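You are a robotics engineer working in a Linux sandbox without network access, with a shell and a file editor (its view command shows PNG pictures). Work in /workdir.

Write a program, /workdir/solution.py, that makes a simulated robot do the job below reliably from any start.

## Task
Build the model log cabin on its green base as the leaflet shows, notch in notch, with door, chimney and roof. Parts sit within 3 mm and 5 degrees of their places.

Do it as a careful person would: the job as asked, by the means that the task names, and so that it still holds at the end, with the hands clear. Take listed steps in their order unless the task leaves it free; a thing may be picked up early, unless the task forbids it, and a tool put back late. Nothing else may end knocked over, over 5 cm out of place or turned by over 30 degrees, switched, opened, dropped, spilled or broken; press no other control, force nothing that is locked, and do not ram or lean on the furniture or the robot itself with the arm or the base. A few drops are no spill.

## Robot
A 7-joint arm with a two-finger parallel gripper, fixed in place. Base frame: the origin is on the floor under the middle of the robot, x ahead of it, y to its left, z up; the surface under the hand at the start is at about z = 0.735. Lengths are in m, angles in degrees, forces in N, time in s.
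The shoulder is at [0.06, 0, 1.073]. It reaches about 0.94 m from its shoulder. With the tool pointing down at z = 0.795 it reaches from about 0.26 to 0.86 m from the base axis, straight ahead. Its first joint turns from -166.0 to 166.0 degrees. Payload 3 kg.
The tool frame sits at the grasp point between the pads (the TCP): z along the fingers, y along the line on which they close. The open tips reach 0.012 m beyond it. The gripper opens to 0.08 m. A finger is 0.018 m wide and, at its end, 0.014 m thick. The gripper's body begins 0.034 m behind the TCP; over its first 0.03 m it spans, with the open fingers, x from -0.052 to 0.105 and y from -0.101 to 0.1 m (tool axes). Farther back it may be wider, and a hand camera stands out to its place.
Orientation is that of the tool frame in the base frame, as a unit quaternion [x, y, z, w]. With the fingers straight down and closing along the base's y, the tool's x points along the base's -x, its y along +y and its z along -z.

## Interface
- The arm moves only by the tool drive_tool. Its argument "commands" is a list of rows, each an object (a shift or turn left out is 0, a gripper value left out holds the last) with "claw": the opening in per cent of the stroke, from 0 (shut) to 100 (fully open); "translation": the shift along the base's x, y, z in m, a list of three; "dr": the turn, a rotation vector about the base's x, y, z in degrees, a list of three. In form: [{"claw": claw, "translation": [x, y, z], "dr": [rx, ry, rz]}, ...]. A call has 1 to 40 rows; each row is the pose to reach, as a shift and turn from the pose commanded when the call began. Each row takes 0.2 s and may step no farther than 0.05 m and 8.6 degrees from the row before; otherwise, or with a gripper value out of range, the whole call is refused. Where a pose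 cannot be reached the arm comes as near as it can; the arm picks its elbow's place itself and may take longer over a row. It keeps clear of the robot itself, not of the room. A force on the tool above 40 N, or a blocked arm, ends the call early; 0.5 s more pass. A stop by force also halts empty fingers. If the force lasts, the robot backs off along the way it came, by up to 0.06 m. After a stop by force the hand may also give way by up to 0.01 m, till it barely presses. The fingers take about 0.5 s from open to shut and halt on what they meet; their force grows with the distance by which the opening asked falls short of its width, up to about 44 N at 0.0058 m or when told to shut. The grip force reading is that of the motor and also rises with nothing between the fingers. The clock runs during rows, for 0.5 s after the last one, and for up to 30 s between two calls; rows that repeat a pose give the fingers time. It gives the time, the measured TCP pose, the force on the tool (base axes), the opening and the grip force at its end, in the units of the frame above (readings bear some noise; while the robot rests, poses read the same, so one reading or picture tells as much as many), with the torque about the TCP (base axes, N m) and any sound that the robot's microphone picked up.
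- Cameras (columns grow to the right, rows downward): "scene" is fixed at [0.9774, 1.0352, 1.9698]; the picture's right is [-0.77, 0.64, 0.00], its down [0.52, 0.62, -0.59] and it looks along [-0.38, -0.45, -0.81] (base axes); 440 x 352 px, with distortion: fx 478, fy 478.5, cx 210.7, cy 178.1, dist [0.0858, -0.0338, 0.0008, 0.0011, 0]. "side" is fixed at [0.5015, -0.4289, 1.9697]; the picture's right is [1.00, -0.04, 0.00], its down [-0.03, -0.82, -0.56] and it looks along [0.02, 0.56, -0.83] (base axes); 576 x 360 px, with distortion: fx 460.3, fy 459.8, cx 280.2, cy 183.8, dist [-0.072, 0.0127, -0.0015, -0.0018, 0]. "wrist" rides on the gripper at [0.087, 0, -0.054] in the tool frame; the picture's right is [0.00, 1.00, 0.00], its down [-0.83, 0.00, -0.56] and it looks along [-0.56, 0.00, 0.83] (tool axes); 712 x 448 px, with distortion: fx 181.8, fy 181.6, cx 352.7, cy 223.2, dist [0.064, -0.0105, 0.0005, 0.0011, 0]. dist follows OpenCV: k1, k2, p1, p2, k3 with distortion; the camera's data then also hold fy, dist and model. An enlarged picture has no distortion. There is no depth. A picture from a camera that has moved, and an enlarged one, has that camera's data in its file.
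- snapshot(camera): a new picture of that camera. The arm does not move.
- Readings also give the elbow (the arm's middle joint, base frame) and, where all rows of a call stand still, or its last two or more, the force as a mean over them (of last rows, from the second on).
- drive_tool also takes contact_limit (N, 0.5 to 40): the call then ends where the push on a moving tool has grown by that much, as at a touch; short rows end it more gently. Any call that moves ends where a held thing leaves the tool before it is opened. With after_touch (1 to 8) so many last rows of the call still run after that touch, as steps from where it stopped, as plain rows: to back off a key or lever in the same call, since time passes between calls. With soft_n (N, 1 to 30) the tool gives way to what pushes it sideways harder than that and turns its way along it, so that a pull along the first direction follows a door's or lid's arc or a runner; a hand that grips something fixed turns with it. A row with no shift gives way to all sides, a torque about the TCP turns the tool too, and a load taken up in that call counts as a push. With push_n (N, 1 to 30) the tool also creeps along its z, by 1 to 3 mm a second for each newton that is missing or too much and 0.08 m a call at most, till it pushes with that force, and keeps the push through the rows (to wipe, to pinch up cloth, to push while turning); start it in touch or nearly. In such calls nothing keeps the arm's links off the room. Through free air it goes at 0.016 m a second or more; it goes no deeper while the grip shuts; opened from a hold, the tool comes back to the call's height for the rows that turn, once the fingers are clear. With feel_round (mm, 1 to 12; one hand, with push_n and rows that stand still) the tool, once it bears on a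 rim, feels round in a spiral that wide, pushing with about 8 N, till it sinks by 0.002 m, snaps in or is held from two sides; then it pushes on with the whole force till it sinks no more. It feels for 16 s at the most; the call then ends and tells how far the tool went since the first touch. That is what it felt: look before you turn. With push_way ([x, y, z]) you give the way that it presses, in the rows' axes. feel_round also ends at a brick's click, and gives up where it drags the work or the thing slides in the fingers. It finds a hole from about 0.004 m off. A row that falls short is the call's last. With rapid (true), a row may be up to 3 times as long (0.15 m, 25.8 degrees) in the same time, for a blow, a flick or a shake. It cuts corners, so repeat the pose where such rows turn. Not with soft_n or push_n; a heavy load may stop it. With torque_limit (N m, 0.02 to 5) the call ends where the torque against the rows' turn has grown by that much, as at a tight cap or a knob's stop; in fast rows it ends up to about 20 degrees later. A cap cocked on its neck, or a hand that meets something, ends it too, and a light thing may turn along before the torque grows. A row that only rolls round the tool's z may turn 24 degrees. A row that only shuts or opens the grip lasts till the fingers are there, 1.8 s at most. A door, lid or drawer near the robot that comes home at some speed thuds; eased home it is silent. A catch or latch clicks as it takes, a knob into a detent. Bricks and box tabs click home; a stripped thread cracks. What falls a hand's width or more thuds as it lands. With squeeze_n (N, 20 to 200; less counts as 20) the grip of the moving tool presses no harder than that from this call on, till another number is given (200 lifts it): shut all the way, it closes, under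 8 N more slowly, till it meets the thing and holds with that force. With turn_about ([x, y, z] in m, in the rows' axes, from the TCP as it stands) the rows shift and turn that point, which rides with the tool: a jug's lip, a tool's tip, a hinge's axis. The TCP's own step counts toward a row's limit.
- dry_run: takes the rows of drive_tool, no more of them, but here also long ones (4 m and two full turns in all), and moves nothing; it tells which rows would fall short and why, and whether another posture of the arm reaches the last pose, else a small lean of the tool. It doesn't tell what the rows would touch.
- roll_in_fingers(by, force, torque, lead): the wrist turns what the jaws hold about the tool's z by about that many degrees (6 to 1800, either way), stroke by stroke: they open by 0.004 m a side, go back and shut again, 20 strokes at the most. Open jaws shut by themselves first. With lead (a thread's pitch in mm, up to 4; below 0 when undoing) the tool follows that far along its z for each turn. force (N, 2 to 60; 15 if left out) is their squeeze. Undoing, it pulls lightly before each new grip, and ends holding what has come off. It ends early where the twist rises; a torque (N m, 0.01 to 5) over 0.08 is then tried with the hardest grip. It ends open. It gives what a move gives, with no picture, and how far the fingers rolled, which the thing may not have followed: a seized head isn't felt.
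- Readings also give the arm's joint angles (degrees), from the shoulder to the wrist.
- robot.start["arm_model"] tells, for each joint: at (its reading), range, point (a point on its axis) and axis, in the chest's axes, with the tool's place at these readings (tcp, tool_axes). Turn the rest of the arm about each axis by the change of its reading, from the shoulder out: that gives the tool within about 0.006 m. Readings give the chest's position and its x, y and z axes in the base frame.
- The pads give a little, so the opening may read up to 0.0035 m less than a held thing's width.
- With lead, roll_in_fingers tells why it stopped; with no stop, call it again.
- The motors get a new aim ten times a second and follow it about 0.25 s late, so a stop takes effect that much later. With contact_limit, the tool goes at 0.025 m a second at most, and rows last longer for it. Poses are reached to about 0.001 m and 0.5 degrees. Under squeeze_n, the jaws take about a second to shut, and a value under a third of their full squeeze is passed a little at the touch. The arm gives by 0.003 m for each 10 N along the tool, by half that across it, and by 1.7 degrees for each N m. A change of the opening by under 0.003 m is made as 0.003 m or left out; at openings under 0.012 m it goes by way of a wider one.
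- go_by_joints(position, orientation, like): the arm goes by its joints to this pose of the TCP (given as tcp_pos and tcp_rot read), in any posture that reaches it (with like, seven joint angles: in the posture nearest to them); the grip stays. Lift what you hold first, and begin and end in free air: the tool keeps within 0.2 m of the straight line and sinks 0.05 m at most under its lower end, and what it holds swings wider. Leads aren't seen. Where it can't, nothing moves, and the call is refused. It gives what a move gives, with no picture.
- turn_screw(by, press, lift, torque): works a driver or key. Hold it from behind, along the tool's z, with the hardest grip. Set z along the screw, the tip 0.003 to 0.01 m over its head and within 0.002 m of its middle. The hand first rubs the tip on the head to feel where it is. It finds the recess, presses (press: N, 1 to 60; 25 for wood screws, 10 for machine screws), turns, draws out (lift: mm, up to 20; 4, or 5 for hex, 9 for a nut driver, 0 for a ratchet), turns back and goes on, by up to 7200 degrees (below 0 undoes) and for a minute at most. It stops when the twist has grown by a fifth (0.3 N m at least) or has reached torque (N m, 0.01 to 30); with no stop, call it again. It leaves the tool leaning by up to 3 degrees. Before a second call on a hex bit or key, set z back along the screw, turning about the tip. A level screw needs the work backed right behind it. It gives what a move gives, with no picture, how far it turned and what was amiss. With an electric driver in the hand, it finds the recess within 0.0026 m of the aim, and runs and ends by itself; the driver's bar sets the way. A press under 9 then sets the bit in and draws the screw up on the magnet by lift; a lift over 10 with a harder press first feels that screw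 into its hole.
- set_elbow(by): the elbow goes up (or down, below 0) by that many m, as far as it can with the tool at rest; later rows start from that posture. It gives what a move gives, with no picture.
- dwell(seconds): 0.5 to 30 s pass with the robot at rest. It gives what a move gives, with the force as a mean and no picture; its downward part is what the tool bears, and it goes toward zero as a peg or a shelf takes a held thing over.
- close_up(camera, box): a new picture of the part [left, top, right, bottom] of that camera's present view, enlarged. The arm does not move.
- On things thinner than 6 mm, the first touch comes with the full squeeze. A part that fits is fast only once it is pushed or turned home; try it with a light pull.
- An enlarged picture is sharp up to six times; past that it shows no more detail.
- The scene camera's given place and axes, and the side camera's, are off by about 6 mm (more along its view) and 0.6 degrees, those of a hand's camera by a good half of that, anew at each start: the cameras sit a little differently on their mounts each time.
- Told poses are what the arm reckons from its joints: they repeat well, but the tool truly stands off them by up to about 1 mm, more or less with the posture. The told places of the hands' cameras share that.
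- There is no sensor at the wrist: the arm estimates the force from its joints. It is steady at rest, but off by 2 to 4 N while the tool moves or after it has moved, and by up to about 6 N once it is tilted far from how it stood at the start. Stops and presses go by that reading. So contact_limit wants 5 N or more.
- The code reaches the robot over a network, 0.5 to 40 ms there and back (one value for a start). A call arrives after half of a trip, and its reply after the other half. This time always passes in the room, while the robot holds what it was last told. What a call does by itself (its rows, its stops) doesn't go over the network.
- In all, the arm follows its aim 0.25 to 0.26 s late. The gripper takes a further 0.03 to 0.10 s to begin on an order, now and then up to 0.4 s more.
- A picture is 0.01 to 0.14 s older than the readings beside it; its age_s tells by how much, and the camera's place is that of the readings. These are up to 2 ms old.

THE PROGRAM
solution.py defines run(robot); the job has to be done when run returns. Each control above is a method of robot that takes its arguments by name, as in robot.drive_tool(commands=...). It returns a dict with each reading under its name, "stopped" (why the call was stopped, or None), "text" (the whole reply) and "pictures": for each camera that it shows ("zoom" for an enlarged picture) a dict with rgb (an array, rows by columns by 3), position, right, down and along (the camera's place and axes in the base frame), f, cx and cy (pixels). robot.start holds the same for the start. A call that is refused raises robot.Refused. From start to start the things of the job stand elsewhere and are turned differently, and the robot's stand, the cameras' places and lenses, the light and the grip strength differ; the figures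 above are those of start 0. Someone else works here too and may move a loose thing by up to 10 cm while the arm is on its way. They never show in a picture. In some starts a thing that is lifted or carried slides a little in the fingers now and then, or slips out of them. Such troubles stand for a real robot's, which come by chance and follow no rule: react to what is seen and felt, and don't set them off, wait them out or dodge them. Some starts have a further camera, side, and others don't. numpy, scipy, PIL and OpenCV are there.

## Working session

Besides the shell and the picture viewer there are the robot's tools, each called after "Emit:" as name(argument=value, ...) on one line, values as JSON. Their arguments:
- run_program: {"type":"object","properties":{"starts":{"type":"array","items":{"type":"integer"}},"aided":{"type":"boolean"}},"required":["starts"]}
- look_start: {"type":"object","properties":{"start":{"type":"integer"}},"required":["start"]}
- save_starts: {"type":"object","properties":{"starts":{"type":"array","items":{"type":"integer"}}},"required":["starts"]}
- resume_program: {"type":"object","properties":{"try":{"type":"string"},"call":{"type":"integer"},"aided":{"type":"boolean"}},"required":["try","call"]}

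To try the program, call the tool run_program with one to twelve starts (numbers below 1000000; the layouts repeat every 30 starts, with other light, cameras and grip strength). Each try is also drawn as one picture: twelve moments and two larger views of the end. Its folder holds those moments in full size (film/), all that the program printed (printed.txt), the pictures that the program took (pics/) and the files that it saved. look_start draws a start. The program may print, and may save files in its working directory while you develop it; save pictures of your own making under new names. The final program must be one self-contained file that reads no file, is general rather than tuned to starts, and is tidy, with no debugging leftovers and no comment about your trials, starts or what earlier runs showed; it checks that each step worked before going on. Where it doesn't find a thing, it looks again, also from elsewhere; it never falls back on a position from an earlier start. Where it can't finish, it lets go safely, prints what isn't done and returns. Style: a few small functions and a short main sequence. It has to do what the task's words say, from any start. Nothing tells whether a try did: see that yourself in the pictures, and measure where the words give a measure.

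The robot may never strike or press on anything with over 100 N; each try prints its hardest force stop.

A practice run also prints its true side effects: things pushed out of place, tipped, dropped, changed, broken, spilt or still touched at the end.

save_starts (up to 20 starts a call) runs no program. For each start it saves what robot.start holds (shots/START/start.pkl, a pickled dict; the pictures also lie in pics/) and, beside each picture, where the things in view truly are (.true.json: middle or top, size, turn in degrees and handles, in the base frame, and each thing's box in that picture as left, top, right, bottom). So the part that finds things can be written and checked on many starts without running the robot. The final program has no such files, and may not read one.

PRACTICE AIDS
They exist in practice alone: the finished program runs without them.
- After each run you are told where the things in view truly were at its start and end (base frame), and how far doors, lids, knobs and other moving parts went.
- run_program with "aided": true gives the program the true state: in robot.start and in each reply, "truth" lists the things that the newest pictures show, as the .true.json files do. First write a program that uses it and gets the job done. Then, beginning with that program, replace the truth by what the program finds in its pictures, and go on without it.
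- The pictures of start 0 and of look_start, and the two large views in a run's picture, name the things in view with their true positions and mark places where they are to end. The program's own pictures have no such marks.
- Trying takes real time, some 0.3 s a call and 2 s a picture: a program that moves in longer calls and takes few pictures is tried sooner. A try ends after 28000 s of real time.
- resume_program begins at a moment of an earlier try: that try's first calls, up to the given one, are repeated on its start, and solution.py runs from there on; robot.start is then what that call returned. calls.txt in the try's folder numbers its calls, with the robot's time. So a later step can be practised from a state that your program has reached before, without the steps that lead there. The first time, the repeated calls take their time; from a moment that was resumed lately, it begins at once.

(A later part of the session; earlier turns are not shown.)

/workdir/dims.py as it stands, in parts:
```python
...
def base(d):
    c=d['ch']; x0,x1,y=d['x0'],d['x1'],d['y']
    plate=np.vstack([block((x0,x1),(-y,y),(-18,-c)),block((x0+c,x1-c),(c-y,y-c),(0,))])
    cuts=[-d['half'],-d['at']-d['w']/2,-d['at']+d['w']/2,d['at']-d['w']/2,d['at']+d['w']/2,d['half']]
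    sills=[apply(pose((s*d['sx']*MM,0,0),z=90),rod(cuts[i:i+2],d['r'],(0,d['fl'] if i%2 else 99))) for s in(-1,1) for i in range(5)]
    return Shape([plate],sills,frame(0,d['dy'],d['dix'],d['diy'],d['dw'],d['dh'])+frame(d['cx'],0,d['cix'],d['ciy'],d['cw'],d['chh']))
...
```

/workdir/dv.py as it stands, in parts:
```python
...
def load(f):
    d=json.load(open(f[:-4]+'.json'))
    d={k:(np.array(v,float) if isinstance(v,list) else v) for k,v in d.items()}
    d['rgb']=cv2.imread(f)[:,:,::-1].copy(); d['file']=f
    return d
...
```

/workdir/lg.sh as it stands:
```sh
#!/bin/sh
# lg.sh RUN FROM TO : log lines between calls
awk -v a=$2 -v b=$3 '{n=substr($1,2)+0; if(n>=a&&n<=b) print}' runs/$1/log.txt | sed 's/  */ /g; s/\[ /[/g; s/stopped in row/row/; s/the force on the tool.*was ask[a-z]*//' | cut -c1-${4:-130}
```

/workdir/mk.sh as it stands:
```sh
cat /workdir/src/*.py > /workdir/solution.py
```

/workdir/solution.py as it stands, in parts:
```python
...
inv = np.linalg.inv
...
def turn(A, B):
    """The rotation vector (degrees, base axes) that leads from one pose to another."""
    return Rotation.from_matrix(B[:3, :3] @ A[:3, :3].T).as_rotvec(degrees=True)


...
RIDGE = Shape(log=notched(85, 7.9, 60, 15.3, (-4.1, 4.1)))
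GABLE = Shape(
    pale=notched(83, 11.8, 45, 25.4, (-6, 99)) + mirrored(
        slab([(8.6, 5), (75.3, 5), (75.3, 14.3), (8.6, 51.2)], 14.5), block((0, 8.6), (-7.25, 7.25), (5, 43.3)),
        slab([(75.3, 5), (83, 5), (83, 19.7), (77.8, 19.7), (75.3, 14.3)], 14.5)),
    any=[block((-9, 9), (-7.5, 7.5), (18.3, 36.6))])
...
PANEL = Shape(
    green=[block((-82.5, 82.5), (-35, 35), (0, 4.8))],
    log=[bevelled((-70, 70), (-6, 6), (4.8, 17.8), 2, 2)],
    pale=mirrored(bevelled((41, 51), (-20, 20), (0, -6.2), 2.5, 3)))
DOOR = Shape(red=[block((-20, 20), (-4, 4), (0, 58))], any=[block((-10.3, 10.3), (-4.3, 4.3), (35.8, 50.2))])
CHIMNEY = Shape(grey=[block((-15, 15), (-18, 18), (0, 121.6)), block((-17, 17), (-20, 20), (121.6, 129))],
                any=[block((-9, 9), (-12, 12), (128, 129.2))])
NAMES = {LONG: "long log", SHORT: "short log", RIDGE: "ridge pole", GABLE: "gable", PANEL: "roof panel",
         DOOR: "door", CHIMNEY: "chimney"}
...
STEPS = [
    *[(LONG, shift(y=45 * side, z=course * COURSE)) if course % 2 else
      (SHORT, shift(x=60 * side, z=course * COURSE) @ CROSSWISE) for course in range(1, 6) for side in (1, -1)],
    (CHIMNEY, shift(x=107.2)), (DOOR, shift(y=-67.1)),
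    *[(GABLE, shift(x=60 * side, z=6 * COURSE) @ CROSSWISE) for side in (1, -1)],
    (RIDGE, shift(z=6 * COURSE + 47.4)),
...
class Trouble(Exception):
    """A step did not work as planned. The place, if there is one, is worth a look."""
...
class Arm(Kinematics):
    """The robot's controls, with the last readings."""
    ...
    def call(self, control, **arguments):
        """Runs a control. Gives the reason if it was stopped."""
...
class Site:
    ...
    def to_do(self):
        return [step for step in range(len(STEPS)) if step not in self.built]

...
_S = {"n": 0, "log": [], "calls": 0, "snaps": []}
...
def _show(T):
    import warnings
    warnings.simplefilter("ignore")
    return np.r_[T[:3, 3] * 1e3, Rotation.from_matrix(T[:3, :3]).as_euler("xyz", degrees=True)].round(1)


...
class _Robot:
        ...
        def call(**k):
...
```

```bash
cd /workdir && cp -r src old/src_063 && cat > exp_drop.py <<'E'


_D = {"armed": None, "seen": set(), "since": None}
_ODDS = {CHIMNEY: .65, DOOR: .5, GABLE: .35, RIDGE: .5, PANEL: .75}
_line_up, _glide, _swing, _drive, _work2 = line_up, Arm.glide, Arm.swing, Arm.drive, work


def line_up(arm, site, seat):
    step = site.to_do[0]
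    rng = np.random.default_rng(int(abs(site.base[:2, 3]).sum() * 1e5) + step)
    if step >= 10 and step not in _D["seen"] and arm.load[0] is STEPS[step][0]:
        _D["seen"].add(step)
        _D["armed"] = rng.uniform(0, .8) if rng.random() < _ODDS[arm.load[0]] else None
    return _line_up(arm, site, seat)


def _let_fall(arm, poses):
    k, shape = int(_D["armed"] * len(poses)), arm.load[0]
    rows = [dict({"translation": (T - arm.T)[:3, 3].tolist(), "dr": turn(arm.T, T).tolist()}, **({"claw": min(100, (arm.width + 9) / .8)} if i >= k else {}))
            for i, T in enumerate(poses[:k + 3])]
    arm.load, _D["armed"], _D["since"] = None, None, _S["calls"]
    arm.call(arm.robot.drive_tool, commands=rows)
    raise Trouble(f"TEST DROP of the {NAMES[shape]} at {_show(inv(_S['B']) @ arm.T)[:3].round()}")


def _drive2(arm, poses, **options):
    import sys
    if _D["armed"] is not None and arm.load and sys._getframe(1).f_code.co_name == "glide" and arm.T[2, 3] > 0.85:
        _let_fall(arm, poses)
    return _drive(arm, poses, **options)


def _swing2(arm, joints):
    if _D["armed"] is not None and arm.load:
        _let_fall(arm, [arm.T] * 2)
    _swing(arm, joints)


def work(arm, site, shape, seat, attempt):
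    if _D["since"] and attempt and _S["calls"] - _S["snaps"][-1]["calls"] > 230:
        raise Trouble("test budget used up")
    _work2(arm, site, shape, seat, attempt)
    _D["armed"] = None


Arm.drive, Arm.swing = _drive2, _swing2
E
sh mk.sh; cat exp_drop.py >> solution.py; python -c "import solution"
```

```text
(no output)
```

Emit:
run_program(starts=[3,5,8,10,13,16,18,19], aided=true)

```text
start 3: the program ran to its end; ended at 1383 s after 737 calls; force stops 0; side effects: none; picture: runs/064_start3/film.png
truly, at the start (base frame, m): model cabin base middle [0.528, 0.063, 0.759], turned -90.0 degrees; long toy log middle [0.358, 0.305, 0.756], turned -90.0 degrees; long toy log middle [0.408, 0.305, 0.756], turned -90.0 degrees; short toy log middle [0.358, -0.175, 0.756], turned -90.0 degrees; short toy log middle [0.408, -0.175, 0.756], turned -90.0 degrees; long toy log middle [0.458, 0.305, 0.756], turned -90.0 degrees; long toy log middle [0.508, 0.305, 0.756], turned -90.0 degrees; short toy log middle [0.458, -0.175, 0.756], turned -90.0 degrees; short toy log middle [0.508, -0.175, 0.756], turned -90.0 degrees; long toy log middle [0.558, 0.305, 0.756], turned -90.0 degrees; long toy log middle [0.608, 0.305, 0.756], turned -90.0 degrees; toy gable middle [0.558, -0.175, 0.775], turned -90.0 degrees; toy roof panel middle [0.374, 0.511, 0.752], turned 83.0 degrees; toy gable middle [0.608, -0.175, 0.775], turned -90.0 degrees; toy roof panel middle [0.426, -0.379, 0.753], turned 25.0 degrees; toy ridge pole middle [0.345, 0.097, 0.752], turned -139.0 degrees
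truly, at the end (base frame, m): model cabin base middle [0.528, 0.063, 0.759], turned -90.0 degrees; long toy log middle [0.574, 0.077, 0.799], turned -90.0 degrees; long toy log middle [0.483, 0.077, 0.774], turned -90.0 degrees; short toy log middle [0.529, 0.138, 0.811], turned 179.0 degrees; short toy log middle [0.529, 0.017, 0.811], turned 179.0 degrees; long toy log middle [0.574, 0.076, 0.774], turned -90.0 degrees; long toy log middle [0.484, 0.077, 0.799], turned -90.0 degrees; short toy log middle [0.529, 0.137, 0.786], turned 180.0 degrees; short toy log middle [0.529, 0.016, 0.786], turned 180.0 degrees; long toy log middle [0.574, 0.077, 0.823], turned -90.0 degrees; long toy log middle [0.483, 0.078, 0.823], turned -90.0 degrees; toy gable middle [0.528, 0.017, 0.855], turned -1.0 degrees; toy roof panel middle [0.481, 0.077, 0.872], turned 90.0 degrees; toy gable middle [0.528, 0.137, 0.855], turned 0.0 degrees; toy roof panel middle [0.576, 0.076, 0.872], turned 90.0 degrees; toy ridge pole middle [0.528, 0.077, 0.883], turned -90.0 degrees
Trying again: TEST DROP of the gable at [ 75.  33. 199.]
Trying again: the door has left its seat
Trying again: the door is not where it was
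Trying again: TEST DROP of the gable at [192.   2. 203.]
Trying again: TEST DROP of the ridge pole at [298. -41. 174.]
Trying again: the roof panel slipped out of the fingers

start 5: the program ran to its end; ended at 1484 s after 702 calls; force stops 0; side effects: none; picture: runs/064_start5/film.png
truly, at the start (base frame, m): model cabin base middle [0.399, 0.489, 0.759], turned -45.0 degrees; long toy log middle [0.108, 0.54, 0.756], turned -45.0 degrees; long toy log middle [0.144, 0.575, 0.756], turned -45.0 degrees; short toy log middle [0.448, 0.2, 0.756], turned -45.0 degrees; short toy log middle [0.483, 0.235, 0.756], turned -45.0 degrees; long toy log middle [0.179, 0.61, 0.756], turned -45.0 degrees; long toy log middle [0.214, 0.646, 0.756], turned -45.0 degrees; short toy log middle [0.518, 0.271, 0.756], turned -45.0 degrees; short toy log middle [0.554, 0.306, 0.756], turned -45.0 degrees; long toy log middle [0.25, 0.681, 0.756], turned -45.0 degrees; long toy log middle [0.294, 0.828, 0.751], turned -173.0 degrees; toy gable middle [0.589, 0.342, 0.775], turned -45.0 degrees; toy roof panel middle [0.017, 0.751, 0.753], turned -125.0 degrees; toy gable middle [0.624, 0.377, 0.775], turned -45.0 degrees; toy roof panel middle [0.667, 0.142, 0.752], turned 98.0 degrees; toy ridge pole middle [0.211, 0.364, 0.743], turned -37.0 degrees
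truly, at the end (base frame, m): model cabin base middle [0.399, 0.489, 0.759], turned -45.0 degrees; long toy log middle [0.357, 0.467, 0.799], turned -45.0 degrees; long toy log middle [0.421, 0.53, 0.799], turned -45.0 degrees; short toy log middle [0.346, 0.542, 0.811], turned -135.0 degrees; short toy log middle [0.347, 0.541, 0.787], turned -135.0 degrees; long toy log middle [0.358, 0.467, 0.774], turned -45.0 degrees; long toy log middle [0.422, 0.531, 0.823], turned -45.0 degrees; short toy log middle [0.432, 0.457, 0.811], turned -135.0 degrees; short toy log middle [0.432, 0.456, 0.787], turned -135.0 degrees; long toy log middle [0.357, 0.467, 0.823], turned -45.0 degrees; long toy log middle [0.421, 0.53, 0.774], turned 134.0 degrees; toy gable middle [0.564, 0.502, 0.766], turned -68.0 degrees; toy roof panel middle [0.017, 0.751, 0.752], turned -125.0 degrees; toy gable middle [0.194, 0.626, 0.827], turned 31.0 degrees; toy roof panel middle [0.667, 0.142, 0.752], turned 98.0 degrees; toy ridge pole middle [0.084, 0.699, 0.752], turned -135.0 degrees
Trying again: the short log is not where it was
Trying again: the short log slipped out of the fingers
Trying again: TEST DROP of the chimney at [312.  44. 175.]
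Trying again: TEST DROP of the gable at [ 88.  29. 198.]
Trying again: the gable is not where it was
Trying again: the gable is not where it was
Trying again: the gable is not where it was
Not done: test budget used up

start 8: the program ran to its end; ended at 1086 s after 682 calls; force stops 0; side effects: none; picture: runs/064_start8/film.png
truly, at the start (base frame, m): model cabin base middle [0.404, 0.41, 0.759], turned -45.0 degrees; long toy log middle [0.113, 0.46, 0.756], turned -45.0 degrees; long toy log middle [0.148, 0.496, 0.756], turned -45.0 degrees; short toy log middle [0.452, 0.121, 0.756], turned -45.0 degrees; short toy log middle [0.488, 0.156, 0.756], turned -45.0 degrees; long toy log middle [0.184, 0.531, 0.756], turned -45.0 degrees; long toy log middle [0.143, 0.669, 0.756], turned 148.0 degrees; short toy log middle [0.523, 0.192, 0.756], turned -45.0 degrees; short toy log middle [0.558, 0.227, 0.756], turned -45.0 degrees; long toy log middle [0.28, 0.785, 0.747], turned 119.0 degrees; long toy log middle [0.29, 0.637, 0.756], turned -45.0 degrees; toy gable middle [0.594, 0.263, 0.775], turned -45.0 degrees; toy roof panel middle [0.01, 0.619, 0.756], turned -136.0 degrees; toy gable middle [0.629, 0.298, 0.775], turned -45.0 degrees; toy roof panel middle [0.62, 0.055, 0.756], turned 11.0 degrees; toy ridge pole middle [0.234, 0.307, 0.752], turned 111.0 degrees
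truly, at the end (base frame, m): model cabin base middle [0.404, 0.41, 0.759], turned -45.0 degrees; long toy log middle [0.427, 0.451, 0.799], turned -45.0 degrees; long toy log middle [0.362, 0.388, 0.774], turned -45.0 degrees; short toy log middle [0.352, 0.462, 0.811], turned -135.0 degrees; short toy log middle [0.352, 0.462, 0.786], turned -135.0 degrees; long toy log middle [0.363, 0.388, 0.799], turned 135.0 degrees; long toy log middle [0.426, 0.451, 0.774], turned 135.0 degrees; short toy log middle [0.437, 0.378, 0.811], turned -135.0 degrees; short toy log middle [0.437, 0.378, 0.786], turned -135.0 degrees; long toy log middle [0.363, 0.388, 0.823], turned 135.0 degrees; long toy log middle [0.426, 0.452, 0.823], turned 135.0 degrees; toy gable middle [0.436, 0.378, 0.855], turned -135.0 degrees; toy roof panel middle [0.428, 0.453, 0.872], turned 135.0 degrees; toy gable middle [0.351, 0.463, 0.855], turned 45.0 degrees; toy roof panel middle [0.36, 0.387, 0.872], turned 135.0 degrees; toy ridge pole middle [0.394, 0.42, 0.883], turned -46.0 degrees
Trying again: the long log is not where it was
Trying again: a long log has moved
Trying again: the long log slipped out of the fingers
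Trying again: the long log slipped out of the fingers
Trying again: TEST DROP of the gable at [221. -10. 213.]
Trying again: the ridge pole slipped out of the fingers
Trying again: the ridge pole slipped out of the fingers
Trying again: TEST DROP of the roof panel at [299.  -7. 162.]
Trying again: the roof panel slipped out of the fingers
Trying again: TEST DROP of the roof panel at [179.  12. 180.]

start 10: the program ran to its end; ended at 1156 s after 667 calls; force stops 0; side effects: none; picture: runs/064_start10/film.png
truly, at the start (base frame, m): model cabin base middle [0.47, 0.418, 0.759], turned -45.0 degrees; long toy log middle [0.142, 0.444, 0.747], turned -42.0 degrees; long toy log middle [0.214, 0.504, 0.756], turned -45.0 degrees; short toy log middle [0.518, 0.129, 0.756], turned -45.0 degrees; short toy log middle [0.554, 0.165, 0.756], turned -45.0 degrees; long toy log middle [0.25, 0.54, 0.756], turned -45.0 degrees; long toy log middle [0.285, 0.575, 0.756], turned -45.0 degrees; short toy log middle [0.589, 0.2, 0.756], turned -45.0 degrees; short toy log middle [0.624, 0.235, 0.756], turned -45.0 degrees; long toy log middle [0.32, 0.61, 0.756], turned -45.0 degrees; long toy log middle [0.287, 0.814, 0.747], turned 149.0 degrees; toy gable middle [0.686, 0.246, 0.775], turned 129.0 degrees; toy roof panel middle [0.125, 0.704, 0.752], turned -19.0 degrees; toy gable middle [0.695, 0.306, 0.775], turned -45.0 degrees; toy roof panel middle [0.711, 0.024, 0.752], turned -25.0 degrees; toy ridge pole middle [0.303, 0.323, 0.752], turned -22.0 degrees
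truly, at the end (base frame, m): model cabin base middle [0.47, 0.418, 0.759], turned -45.0 degrees; long toy log middle [0.493, 0.461, 0.823], turned -45.0 degrees; long toy log middle [0.492, 0.46, 0.774], turned -45.0 degrees; short toy log middle [0.503, 0.387, 0.811], turned -135.0 degrees; short toy log middle [0.418, 0.471, 0.786], turned -135.0 degrees; long toy log middle [0.429, 0.396, 0.774], turned -45.0 degrees; long toy log middle [0.492, 0.46, 0.799], turned -45.0 degrees; short toy log middle [0.418, 0.472, 0.811], turned 45.0 degrees; short toy log middle [0.503, 0.386, 0.786], turned -135.0 degrees; long toy log middle [0.428, 0.397, 0.799], turned -45.0 degrees; long toy log middle [0.429, 0.398, 0.823], turned -45.0 degrees; toy gable middle [0.503, 0.386, 0.855], turned 45.0 degrees; toy roof panel middle [0.427, 0.396, 0.872], turned -46.0 degrees; toy gable middle [0.419, 0.472, 0.855], turned 45.0 degrees; toy roof panel middle [0.495, 0.462, 0.872], turned 134.0 degrees; toy ridge pole middle [0.46, 0.428, 0.883], turned -46.0 degrees
Trying again: the short log is not where it was
Trying again: TEST DROP of the gable at [209. -12. 198.]
Trying again: TEST DROP of the gable at [310. -68. 139.]
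Trying again: TEST DROP of the roof panel at [362. -30. 164.]
Trying again: TEST DROP of the roof panel at [-255.    3.  182.]

start 13: the program ran to its end; ended at 1251 s after 706 calls; force stops 0; side effects: none; picture: runs/064_start13/film.png
truly, at the start (base frame, m): model cabin base middle [0.47, 0.489, 0.759], turned -45.0 degrees; long toy log middle [0.179, 0.54, 0.756], turned -45.0 degrees; long toy log middle [0.214, 0.575, 0.756], turned -45.0 degrees; short toy log middle [0.518, 0.2, 0.756], turned -45.0 degrees; short toy log middle [0.554, 0.235, 0.756], turned -45.0 degrees; long toy log middle [0.25, 0.61, 0.756], turned -45.0 degrees; long toy log middle [0.285, 0.646, 0.756], turned -45.0 degrees; short toy log middle [0.589, 0.271, 0.756], turned -45.0 degrees; short toy log middle [0.624, 0.306, 0.756], turned -45.0 degrees; long toy log middle [0.32, 0.681, 0.756], turned -45.0 degrees; long toy log middle [0.356, 0.716, 0.756], turned -45.0 degrees; toy gable middle [0.66, 0.342, 0.775], turned -45.0 degrees; toy roof panel middle [0.035, 0.708, 0.752], turned 95.0 degrees; toy gable middle [0.695, 0.377, 0.775], turned -45.0 degrees; toy roof panel middle [0.654, 0.063, 0.752], turned 120.0 degrees; toy ridge pole middle [0.356, 0.377, 0.752], turned -45.0 degrees
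truly, at the end (base frame, m): model cabin base middle [0.47, 0.489, 0.759], turned -45.0 degrees; long toy log middle [0.492, 0.53, 0.799], turned -45.0 degrees; long toy log middle [0.428, 0.466, 0.774], turned -45.0 degrees; short toy log middle [0.418, 0.541, 0.811], turned -135.0 degrees; short toy log middle [0.418, 0.541, 0.786], turned -135.0 degrees; long toy log middle [0.491, 0.53, 0.774], turned -45.0 degrees; long toy log middle [0.428, 0.466, 0.799], turned -45.0 degrees; short toy log middle [0.503, 0.457, 0.811], turned -135.0 degrees; short toy log middle [0.502, 0.456, 0.786], turned -134.0 degrees; long toy log middle [0.493, 0.531, 0.823], turned -45.0 degrees; long toy log middle [0.428, 0.467, 0.823], turned -45.0 degrees; toy gable middle [0.503, 0.456, 0.855], turned -135.0 degrees; toy roof panel middle [0.494, 0.532, 0.872], turned 135.0 degrees; toy gable middle [0.419, 0.541, 0.855], turned -135.0 degrees; toy roof panel middle [0.427, 0.465, 0.872], turned 135.0 degrees; toy ridge pole middle [0.46, 0.498, 0.883], turned -45.0 degrees
Trying again: TEST DROP of the chimney at [344. -12. 174.]
Trying again: TEST DROP of the gable at [102.  26. 207.]
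Trying again: the gable is not where it was
Trying again: no gable can be gripped
Trying again: no gable can be gripped
Trying again: no gable can be gripped
Trying again: the gable slipped out of the fingers
Trying again: the roof panel slipped out of the fingers
Trying again: TEST DROP of the roof panel at [ 361. -118.  169.]

start 16: the program ran to its end; ended at 1258 s after 758 calls; force stops 0; side effects: none; picture: runs/064_start16/film.png
truly, at the start (base frame, m): model cabin base middle [0.678, -0.087, 0.759], turned -90.0 degrees; long toy log middle [0.452, 0.214, 0.747], turned 82.0 degrees; long toy log middle [0.558, 0.155, 0.756], turned -90.0 degrees; short toy log middle [0.505, -0.367, 0.756], turned -94.0 degrees; short toy log middle [0.558, -0.325, 0.756], turned -90.0 degrees; long toy log middle [0.608, 0.155, 0.756], turned -90.0 degrees; long toy log middle [0.658, 0.155, 0.756], turned -90.0 degrees; short toy log middle [0.608, -0.325, 0.756], turned -90.0 degrees; short toy log middle [0.658, -0.325, 0.756], turned -90.0 degrees; long toy log middle [0.708, 0.155, 0.756], turned -90.0 degrees; long toy log middle [0.758, 0.155, 0.756], turned -90.0 degrees; toy gable middle [0.708, -0.325, 0.775], turned -90.0 degrees; toy roof panel middle [0.573, 0.362, 0.754], turned 179.0 degrees; toy gable middle [0.758, -0.325, 0.775], turned -90.0 degrees; toy roof panel middle [0.606, -0.517, 0.756], turned -164.0 degrees; toy ridge pole middle [0.457, -0.038, 0.743], turned 83.0 degrees
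truly, at the end (base frame, m): model cabin base middle [0.678, -0.086, 0.759], turned -90.0 degrees; long toy log middle [0.723, -0.073, 0.774], turned 90.0 degrees; long toy log middle [0.724, -0.073, 0.799], turned -90.0 degrees; short toy log middle [0.679, -0.133, 0.811], turned -180.0 degrees; short toy log middle [0.678, -0.013, 0.786], turned -179.0 degrees; long toy log middle [0.633, -0.073, 0.774], turned -90.0 degrees; long toy log middle [0.634, -0.073, 0.799], turned -90.0 degrees; short toy log middle [0.679, -0.013, 0.811], turned -180.0 degrees; short toy log middle [0.679, -0.133, 0.786], turned -179.0 degrees; long toy log middle [0.724, -0.073, 0.823], turned -90.0 degrees; long toy log middle [0.633, -0.073, 0.823], turned -90.0 degrees; toy gable middle [0.678, -0.013, 0.855], turned 180.0 degrees; toy roof panel middle [0.725, -0.073, 0.872], turned 90.0 degrees; toy gable middle [0.677, -0.133, 0.855], turned 180.0 degrees; toy roof panel middle [0.63, -0.073, 0.872], turned -90.0 degrees; toy ridge pole middle [0.678, -0.073, 0.883], turned 90.0 degrees
Trying again: TEST DROP of the chimney at [336.  59. 180.]
Trying again: the gable is not where it was
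Trying again: TEST DROP of the gable at [ 332. -112.  135.]
Trying again: TEST DROP of the gable at [140.  -7. 207.]
Trying again: TEST DROP of the roof panel at [344. -11. 201.]

start 18: the program ran to its end; ended at 868 s after 559 calls; force stops 0; side effects: none; picture: runs/064_start18/film.png
truly, at the start (base frame, m): model cabin base middle [0.472, 0.415, 0.759], turned -45.0 degrees; long toy log middle [0.181, 0.468, 0.756], turned -45.0 degrees; long toy log middle [0.217, 0.503, 0.756], turned -45.0 degrees; short toy log middle [0.518, 0.126, 0.756], turned -45.0 degrees; short toy log middle [0.554, 0.161, 0.756], turned -45.0 degrees; long toy log middle [0.253, 0.538, 0.756], turned -45.0 degrees; long toy log middle [0.288, 0.573, 0.756], turned -45.0 degrees; short toy log middle [0.59, 0.196, 0.756], turned -45.0 degrees; short toy log middle [0.625, 0.231, 0.756], turned -45.0 degrees; long toy log middle [0.324, 0.608, 0.756], turned -45.0 degrees; long toy log middle [0.362, 0.747, 0.752], turned -163.0 degrees; toy gable middle [0.661, 0.266, 0.775], turned -45.0 degrees; toy roof panel middle [0.092, 0.632, 0.756], turned -157.0 degrees; toy gable middle [0.696, 0.301, 0.775], turned -45.0 degrees; toy roof panel middle [0.701, 0.048, 0.752], turned -52.0 degrees; toy ridge pole middle [0.357, 0.304, 0.752], turned -45.0 degrees
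truly, at the end (base frame, m): model cabin base middle [0.472, 0.415, 0.759], turned -45.0 degrees; long toy log middle [0.431, 0.394, 0.799], turned -45.0 degrees; long toy log middle [0.494, 0.456, 0.799], turned -45.0 degrees; short toy log middle [0.421, 0.468, 0.811], turned -135.0 degrees; short toy log middle [0.505, 0.383, 0.811], turned -135.0 degrees; long toy log middle [0.43, 0.393, 0.774], turned -46.0 degrees; long toy log middle [0.495, 0.457, 0.823], turned -45.0 degrees; short toy log middle [0.42, 0.468, 0.786], turned -135.0 degrees; short toy log middle [0.504, 0.382, 0.786], turned -135.0 degrees; long toy log middle [0.43, 0.394, 0.823], turned -45.0 degrees; long toy log middle [0.495, 0.457, 0.774], turned -45.0 degrees; toy gable middle [0.42, 0.469, 0.855], turned 44.0 degrees; toy roof panel middle [0.429, 0.392, 0.872], turned 134.0 degrees; toy gable middle [0.504, 0.382, 0.855], turned -136.0 degrees; toy roof panel middle [0.496, 0.458, 0.872], turned -46.0 degrees; toy ridge pole middle [0.462, 0.426, 0.883], turned -46.0 degrees
Trying again: the short log is not where it was
Trying again: TEST DROP of the door at [-284.   -5.  154.]
Trying again: TEST DROP of the gable at [197. -10. 198.]
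Trying again: TEST DROP of the roof panel at [-303.  -70.  172.]

start 19: the program ran to its end; ended at 973 s after 642 calls; force stops 0; side effects: none; picture: runs/064_start19/film.png
truly, at the start (base frame, m): model cabin base middle [0.47, 0.348, 0.759], turned -45.0 degrees; long toy log middle [0.05, 0.455, 0.747], turned 132.0 degrees; long toy log middle [0.214, 0.433, 0.756], turned -45.0 degrees; short toy log middle [0.518, 0.059, 0.756], turned -45.0 degrees; short toy log middle [0.554, 0.094, 0.756], turned -45.0 degrees; long toy log middle [0.25, 0.469, 0.756], turned -45.0 degrees; long toy log middle [0.285, 0.504, 0.756], turned -45.0 degrees; short toy log middle [0.589, 0.129, 0.756], turned -45.0 degrees; short toy log middle [0.624, 0.165, 0.756], turned -45.0 degrees; long toy log middle [0.324, 0.559, 0.756], turned 139.0 degrees; long toy log middle [0.408, 0.659, 0.751], turned 55.0 degrees; toy gable middle [0.66, 0.2, 0.775], turned -45.0 degrees; toy roof panel middle [0.079, 0.611, 0.752], turned -50.0 degrees; toy gable middle [0.695, 0.235, 0.775], turned -45.0 degrees; toy roof panel middle [0.677, -0.075, 0.752], turned -63.0 degrees; toy ridge pole middle [0.287, 0.257, 0.752], turned -15.0 degrees
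truly, at the end (base frame, m): model cabin base middle [0.47, 0.348, 0.759], turned -45.0 degrees; long toy log middle [0.429, 0.325, 0.799], turned 135.0 degrees; long toy log middle [0.493, 0.39, 0.823], turned -45.0 degrees; short toy log middle [0.418, 0.4, 0.811], turned -135.0 degrees; short toy log middle [0.418, 0.4, 0.786], turned -135.0 degrees; long toy log middle [0.429, 0.325, 0.774], turned -45.0 degrees; long toy log middle [0.493, 0.389, 0.799], turned -45.0 degrees; short toy log middle [0.503, 0.315, 0.811], turned -135.0 degrees; short toy log middle [0.503, 0.315, 0.786], turned -135.0 degrees; long toy log middle [0.429, 0.325, 0.823], turned 135.0 degrees; long toy log middle [0.492, 0.389, 0.774], turned 135.0 degrees; toy gable middle [0.418, 0.399, 0.855], turned 46.0 degrees; toy roof panel middle [0.428, 0.323, 0.872], turned -45.0 degrees; toy gable middle [0.503, 0.315, 0.855], turned -135.0 degrees; toy roof panel middle [0.494, 0.39, 0.872], turned -45.0 degrees; toy ridge pole middle [0.46, 0.357, 0.883], turned -45.0 degrees
Trying again: TEST DROP of the chimney at [320.   1. 177.]
Trying again: TEST DROP of the door at [-260.   -3.  154.]
Trying again: the gable slipped out of the fingers
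Trying again: TEST DROP of the gable at [243. -41.  84.]
Trying again: TEST DROP of the ridge pole at [-196.  -57.  174.]
Trying again: TEST DROP of the roof panel at [-334.   -9.  163.]
Trying again: the roof panel slipped out of the fingers
Trying again: TEST DROP of the roof panel at [-182.    9.  182.]
```

```bash
cd /workdir; sh mk.sh; ./lg.sh 064_start5 0 2000 170 | grep -v "shows\|c[0-9]* base" | awk '/DROP of the gable/{f=1} f{print}' | head -40; echo; ./lg.sh 064_start3 0 2000 170 | grep -v "shows long\|shows short\|c[0-9]* base" | awk '/DROP of the gable/{f=1} f{print}' | head -24
```

```text
c463 Trying again: TEST DROP of the gable at [88. 29. 198.]
c471 seat gable 0.12 [58.9 2. 72.6 2.3 -2.3 91.7] pic119
c511 sight gable 0.18 [54.1 42.7 150.2 -13.9 61.9 169.7] pic132
c511 Trying again: the gable is not where it was
c518 seat gable 0.15 [59.1 3.9 71.1 1.5 -8.7 91.7] pic134
c564 sight gable 0.24 [121.8 140.5 -14.1 -14.1 0.7 156.4] pic151
c564 Trying again: the gable is not where it was
c573 seat gable 0.13 [59.3 1.7 71.5 2.2 -1.6 91.8] pic153
c610 sight gable 0.63 [-216.6 -64.8 66.7 19.8 89.7 139.8] pic167
c612 take gable 0 [-228.7 -44.7 121.6 -179.9 0.3 -59.8] [-54. 0. 23.3 -0. 90. 0. ] 
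c615 load gable 0.62 [-216.7 -65.1 105. -24. 89.7 96.5] [0.3 -0.1 1.6 -0. 0.1 -0.3] pic168
c618 load gable 0.62 [-218.7 -31.5 90. -7.9 89.6 -127.6] [-0.1 0.3 -0.2 -0.2 -0.2 -0.6] pic169
c621 down gable 0 [-218.3 -31. 66. -116.9 89.8 122.8] [0.5 0.1 -1. 0.2 0.1 0.2] 
c624 seated gable 0.62 [-217.8 -30.2 67.5 25.5 89.6 -95.2] [-2.5 -0.1 -1.5 0.6 -0.4 0.2] pic170
c658 sight gable 0.15 [71.2 -69. 99.2 -14.8 60.9 75.8] pic183
c658 Trying again: the gable is not where it was
c667 seat gable 0.23 [61.2 -6.2 73.8 -0.6 0.9 91. ] pic186
c701 Not done: test budget used up

c331 Trying again: TEST DROP of the gable at [75. 33. 199.]
c337 seat gable 0.14 [60.3 6.4 64.1 -0.1 -3.4 89.9] pic87
c365 shows chimney 0.39 [106.9 -0.4 1.8 0. 0. -0.1] pic97
c365 shows door 0.65 [-0.4 -67.3 1.8 0. 0. -0.1] pic97
c370 sight gable 0.78 [252.8 79.3 -6.4 0.3 -0. -0. ] pic98
c372 take gable 0 [288.9 79.4 22.4 -179.7 0. -0. ] [36. -0. 29. 180. 0. 0.] 
c375 load gable 0.71 [253.4 -19.6 34. 0.3 -0.2 -0. ] [0.5 0.5 -1.1 0.1 0.2 0. ] pic99
c379 shows door 0.1 [-0.2 -67.4 0.9 0. 0. -0. ] pic100
c379 Trying again: the door has left its seat
c403 seat door 0.3 [-1.7 -67.2 -8.1 0.2 3.6 -0.6] pic105
c440 shows chimney 0.72 [106.7 -0.9 1.4 0. 0. -0.2] pic119
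c486 sight gable 0.73 [-0.4 -40.4 85.2 97. 1.4 108.9] pic134
c488 take gable 0 [30.4 -112.1 94.3 173.2 -1.3 -71.2] [-78. 8. 3.9 -90. 0. 180. ] 
c491 load gable 0.63 [-1. -41.3 125.5 96.6 1.8 109.5] [0.4 1. -0.9 0.3 0.4 -0.8] pic135
c496 load gable 0.54 [-241.6 -64.8 88.7 -104. 89.9 16. ] [-1.1 -0.3 -0.5 -0. 0.2 0.2] pic136
c499 down gable 0 [-241.8 -65.1 65.5 118.7 89.6 -121.4] [0.5 -0.2 0.1 0. -0.4 -0.2] 
c502 seated gable 0.71 [-243.3 -65.3 62.6 106.1 89.6 -134.3] [2.4 1.8 0.5 0.4 0.1 0.4] pic137
c509 sight door 0.47 [293.3 76.8 27. -31.4 -20.7 174.2] pic138
c513 sight door 0.43 [287.3 77.9 28.9 -60. -24.5 171. ] pic139
c516 sight door 0.42 [290.7 75.3 27. -63.2 -22.6 164.2] pic140
c518 sight door 0.38 [279.9 81.8 31.2 -62.6 -25.1 172. ] pic141
c518 Trying again: the door is not where it was
c526 seat door 0.54 [-0.4 -67.3 -0.8 -0.1 0.6 -0.3] pic143
c528 shows chimney 0.71 [106.6 -0.9 1.9 0. -0. -0.3] pic144
```

```bash
cd /workdir && ls && wc -l src/*.py && cat mkfinal.sh && diff -r src old/src_063 && echo same
```

```text
bench.py
bench.sh
devlib.py
dims.py
dv.py
e1.py
e2.py
e3.py
e4.py
e5.py
ed.py
exp.py
exp10.py
exp_drop.py
exp_knack.py
exp_look.py
exp_one.py
exp_rec.py
exp_ridge.py
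exp_topple.py
lg.sh
lib.py
log.txt
mk.sh
mkfinal.sh
mkres.py
mont.py
mv.py
old
ov.py
pics
runs
shots
solution.py
src
start0
t1.py
t10.py
t11.py
t12.py
t13.py
t14.py
t15.py
t16.py
t17.py
t18.py
t19.py
t2.py
t20.py
t21.py
t22.py
t23.py
t24.py
t25.py
t26.py
t27.py
t28.py
t29.py
t3.py
t30.py
t31.py
t32.py
t33.py
t34.py
t35.py
t36.py
t37.py
t4.py
t40.py
t41.py
t42.py
t43.py
t44.py
t45.py
t5.py
t50.py
t51.py
t52.py
t53.py
t54.py
t55.py
t56.py
t57.py
t6.py
t60.py
t61.py
t62.py
t63.py
t64.py
t65.py
t66.py
t67.py
t68.py
t69.py
t7.py
t70.py
t71.py
t72.py
t73.py
t74.py
t75.py
t76.py
t77.py
t77b.py
t78.py
t79.py
t8.py
t80.py
t80b.py
t81.py
t82.py
t83.py
t84.py
t85.py
t86.py
t87.py
t88.py
t89.py
t9.py
t90.py
t91.py
t92.py
t93.py
t94.py
t95.py
t96.py
t97.py
t98.py
tmp
truthlib.py
zs.py
  204 src/a_geom.py
  134 src/b_kit.py
  255 src/c_view.py
  155 src/d_kin.py
  234 src/e_site.py
  285 src/f_plan.py
  469 src/g_job.py
  157 src/z_debug.py
 1893 total
cat /workdir/src/[a-g]_*.py > /workdir/solution.py
same
```

```bash
cd /workdir && cat src/e_site.py
```

```text
# ---------------------------------------------------------------- Knowing the table

TOPS = {MAT: 9 * MM, BASE: -TABLE * MM}


def match(shape, guesses, view, others, doubts, slack=FREE):
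    """The likeness and pose of the best fit that starts from one of the guesses, with one of the doubts (mm)."""
    fits = [fit(shape, T, [view], doubt * MM, others, slack) for T in guesses for doubt in doubts]
    return max(((likeness(shape, T, [view], others), T) for T in fits), key=lambda found: found[0])


def measure(shape, guesses, view, others):
    """The likeness and pose of a part that a close view should show at one of the guesses. Where it
    matches poorly, the part is sought round about."""
    def refined(score, found):
        if shape in LOGS and score > 0.15:
            found = fit(shape, fit_roll(shape, found, view, range(-90, 90, 5)), [view], MM, others)
            found = fit_roll(shape, found, view, range(-14, 15, 2))
            score = likeness(shape, found, [view], others)
        return score, found

    best = refined(*match(shape, guesses, view, others, (0.6, 1.5, 4)))
    if best[0] < 0.55:
        spread = np.r_[[5 * MM] * 3, 0.8 if shape in LOGS else 0.15, 0.08, 0.08]
        around = [guesses[0] @ nudge(step) for step in np.random.default_rng(0).normal(0, spread, (60, 6))]
        afar = refined(*match(shape, around, view, others, [3]))
        best = afar if afar[0] > best[0] + 0.08 else best
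    return best[0], min(twins(shape, best[1]), key=lambda T: norm(turn(T, guesses[0])))


def alike(shape, T):
    """Poses that a part seen roughly at T may truly have."""
    if shape in (DOOR, CHIMNEY) and abs(T[2, 2]) < 0.5:
        return [T, T @ pose(2 * shape.middle, x=180)]
    return [T @ pose(x=tilt) for tilt in ((0, -15, 15) if shape is PANEL else (0, -30, 30) if shape in LOGS else (0,))]


def twins(shape, T):
    """The poses in which a part looks just as at T."""
    return [T @ pose(x=x, z=z) for x in (0, 180)[:1 + (shape in LOGS)] for z in (0, 180)]


@functools.cache
def resting_poses(shape):
    """For each way to rest, the poses on the table in all directions."""
    return [[resting(shape, pose(z=angle) @ rest) for angle in range(0, 180 if rest is UPRIGHT or shape in LOGS else 360, 4)]
            for rest in RESTS[shape] + [pose(x=90)] * (shape in LOGS)]


@functools.cache
def leaning_poses(shape):
    tilts = [pose(y=pitch) for pitch in (0, 12, 24, 36, 48)] if shape in LOGS else [
        pose(x=x, y=y) for x, y in ((0, 0), (20, 0), (-20, 0), (0, 20), (0, -20))]
    return [resting(shape, pose(z=angle) @ tilt @ rest) for rest in RESTS[shape] for tilt in tilts for angle in range(0, 360, 6)]


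def shadow(shape, T):
    return cv2.convexHull(np.float32(apply(T, shape.corners)[:, :2] / MM))


def overlap(a, b):
    """The share of the smaller of two things that the other covers, seen from above."""
    a, b = shadow(*a), shadow(*b)
    return cv2.intersectConvexConvex(a, b)[0] / min(cv2.contourArea(a), cv2.contourArea(b))


class Site:
    """Where things stand: the base, the mat and the leaflet, the parts built in and the loose ones."""

    def __init__(self, base):
        self.base, self.fixtures, self.built, self.sightings, self.loose = base, [], (), [], []
        self.setbacks, self.origin = 0, None

    @property
    def stuck(self):
        """Whether the present step has failed so often that narrower margins are worth the risk."""
        return self.setbacks > 2

    @property
    def floor(self):
        return self.table[2, 3]

    @property
    def mat(self):
        return self.fixtures[0][1]

    @property
    def table(self):
        """A frame on the table, under the place that the base has on the mat at first."""
        return self.mat @ shift(-12, 49) if self.fixtures else self.base @ shift(z=TABLE)

    @property
    def to_do(self):
        return [step for step in range(len(STEPS)) if step not in self.built]

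    @property
    def seated(self):
        return [(STEPS[step][0], self.base @ STEPS[step][1]) for step in self.built]

    @property
    def fixed(self):
        return [(BASE, self.base), *self.fixtures, *self.seated]

    def shift_all(self, by):
        self.base, self.fixtures = by @ self.base, [(shape, by @ T) for shape, T in self.fixtures]
        self.sightings = [(score, (shape, by @ T)) for score, (shape, T) in self.sightings]
        self.choose()

    def things(self, but=None):
        return self.fixed + [part for part in self.loose if part is not but]

    def without(self, part):
        """The site as it is once a part has been picked up."""
        site = copy.copy(self)
        site.loose = [other for other in self.loose if other is not part]
        return site

    def ground(self, points):
        """The height of the table, the mat or the base's plate under each point."""
        heights = np.full(len(points), self.floor)
        for shape, at in self.fixed[::-1]:
            if shape in TOPS:
                local = apply(inv(at), points)[:, :2]
                heights[np.all((local > shape.low[:2]) & (local < shape.high[:2]), axis=1)] = self.floor + TOPS[shape]
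        return heights

    def grounded(self, shape, T, view):
        """Slides a pose along the line of sight till the part rests on the ground."""
        points, ray = apply(T, shape.point), (T - view.T)[:3, 3]
        return pose(ray * np.max(self.ground(points) - points[:, 2]) / ray[2]) @ T

    def plausible(self, shape, T):
        """Whether a part could stand at T: over the table, borne by something, and not sunk in a fixed thing."""
        inner = apply(T, shape.inner[::8])
        borne = (np.min(inner[:, 2] - self.ground(inner)) < 12 * MM
                 or any(touches(shape, T, *thing, 5 * MM) for thing in self.things() if thing[0] is not EASEL))
        if not borne or TABLE_TOP.distance(apply(inv(self.mat), inner.mean(0))) > 0:
            return False
        sunk = [other.distance(apply(inv(at), inner)) < (-9 if other is EASEL else -1) * MM
                for other, at in self.fixed if other is not MAT]
        return np.mean(np.any([inner[:, 2] < self.floor - 2 * MM, *sunk], axis=0)) < 0.15

    def forget(self, gone):
        self.sightings = [(score, part) for score, part in self.sightings if not gone(part)]
        self.choose()

    def weed(self):
        """Drops the sightings that are poor or were outdone."""
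        self.sightings = [(score, part) for score, part in self.sightings if score > 0.33 and self.holds(part)]
        self.choose()

    def note(self, score, shape, T):
        """Records a sighting and gives the part."""
        self.sightings.append((score, (shape, T)))
        self.choose()
        return self.sightings[-1][1]

    def parts(self, shape):
        """The loose parts of a shape; only those on the base, if there are any."""
        parts = [part for part in self.loose if part[0] is shape]
        return [part for part in parts if self.on_base(part)] or parts

    def neighbours(self, part, reach):
        """The other loose parts that lie within some reach of a part, the nearest first."""
        outline = cKDTree(apply(part[1], part[0].point))
        gaps = [(outline.query(apply(other[1], other[0].point))[0].min(), other) for other in self.loose if other is not part]
        return [other for gap, other in sorted(gaps, key=lambda found: found[0]) if gap < reach]

    def spot(self, part):
        """How far a part lies to the right of the mat's middle, and behind it."""
        return apply(inv(self.mat) @ part[1], part[0].middle)[:2]

    def on_base(self, part):
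        return overlap(part, (BASE, self.base)) > 0.15

    def fills(self, part, seat):
        """Whether a part sits in a seat."""
        return any(near(part[1], twin, 2.5, 4) for twin in twins(part[0], self.base @ seat))

    def missing(self):
        """The kinds of parts of which too few are known."""
        return set(collections.Counter(STEPS[step][0] for step in self.to_do)
                   - collections.Counter(shape for shape, _ in self.loose))

    def vanished(self, part, view, others):
        """Whether a thing that should be in plain view does not show in its place."""
        (shape, T), others = part, [other for other in others if other is not part]
        if len(view.visible(shape, T, others)) < 0.7 * len(shape.outline(apply(inv(T), view.T[:3, 3]))):
            return False
        return match(shape, [T], view, others, (1, 3))[0] < 0.2

    def holds(self, part):
        return any(part is other for other in self.loose)

    def choose(self):
        """Takes the best sightings that don't share a place as the loose parts."""
        left, self.loose = [STEPS[step][0] for step in self.to_do], []
        for _, part in sorted(self.sightings, key=lambda sighting: -sighting[0]):
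            if part[0] in left and all(overlap(part, other) < 0.35 for other in self.loose):
                left.remove(part[0])
                self.loose.append(part)

    def study(self, view, middle, half):
        """Searches a patch of the table (its frame and half sizes) for the parts that are still needed."""
        def settled(shape, guesses, doubt):
            return match(shape, [self.grounded(shape, T, view) for T in guesses], view, self.fixtures, [doubt], LYING)

        needed = [STEPS[step][0] for step in self.to_do]
        wanted = [(shape, poses, needed.count(shape) + (8 if poses[0][2, 2] > 0.9 else 3))
                  for shape in NAMES if shape in needed for poses in resting_poses(shape)]
        for _, shape, T in search(view, middle @ shift(z=5), np.array(half) * MM, wanted):
            score, T = settled(shape, alike(shape, T), 4)
            if score > 0.15 and self.plausible(shape, T):
                score, T = settled(shape, [settled(shape, alike(shape, T), 3)[1]], 2)
                leaning = 1 if shape in (*LOGS, PANEL) else abs(T[2, :3]).max() ** 6
                self.note(score * leaning * view.holds(apply(T, shape.point)).mean() ** 3, shape, T)

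    def rummage(self, view, middle, half):
        """Searches a patch of the table for missing parts that lie on other things or lean against them."""
        def credible(shape, T):
            size = norm(np.ptp(view.project(apply(T, shape.corners))[0], axis=0)) * view.grain(T)
            return size > 1.1 * shape.radius and self.plausible(shape, T)

        top = max([STEPS[step][1][2, 3] / MM for step in self.built], default=0) - TABLE
        known = [(cabin(self.built), self.base), *self.loose]
        for shape in [shape for shape in NAMES if shape in self.missing()]:
            found = [match(shape, alike(shape, T), view, (), (2, 5)) for height in np.arange(9, top + 25, 20) for _, _, T
                     in search(view, middle @ shift(z=height), np.array(half) * MM, [(shape, leaning_poses(shape), 5)], known)]
            for _, T in sorted([(score, T) for score, T in found if credible(shape, T)], key=lambda best: -best[0])[:4]:
                score, T = measure(shape, [T], view, self.fixed)
                if score > 0.4 and credible(shape, T):
                    self.note(score, shape, T)
```

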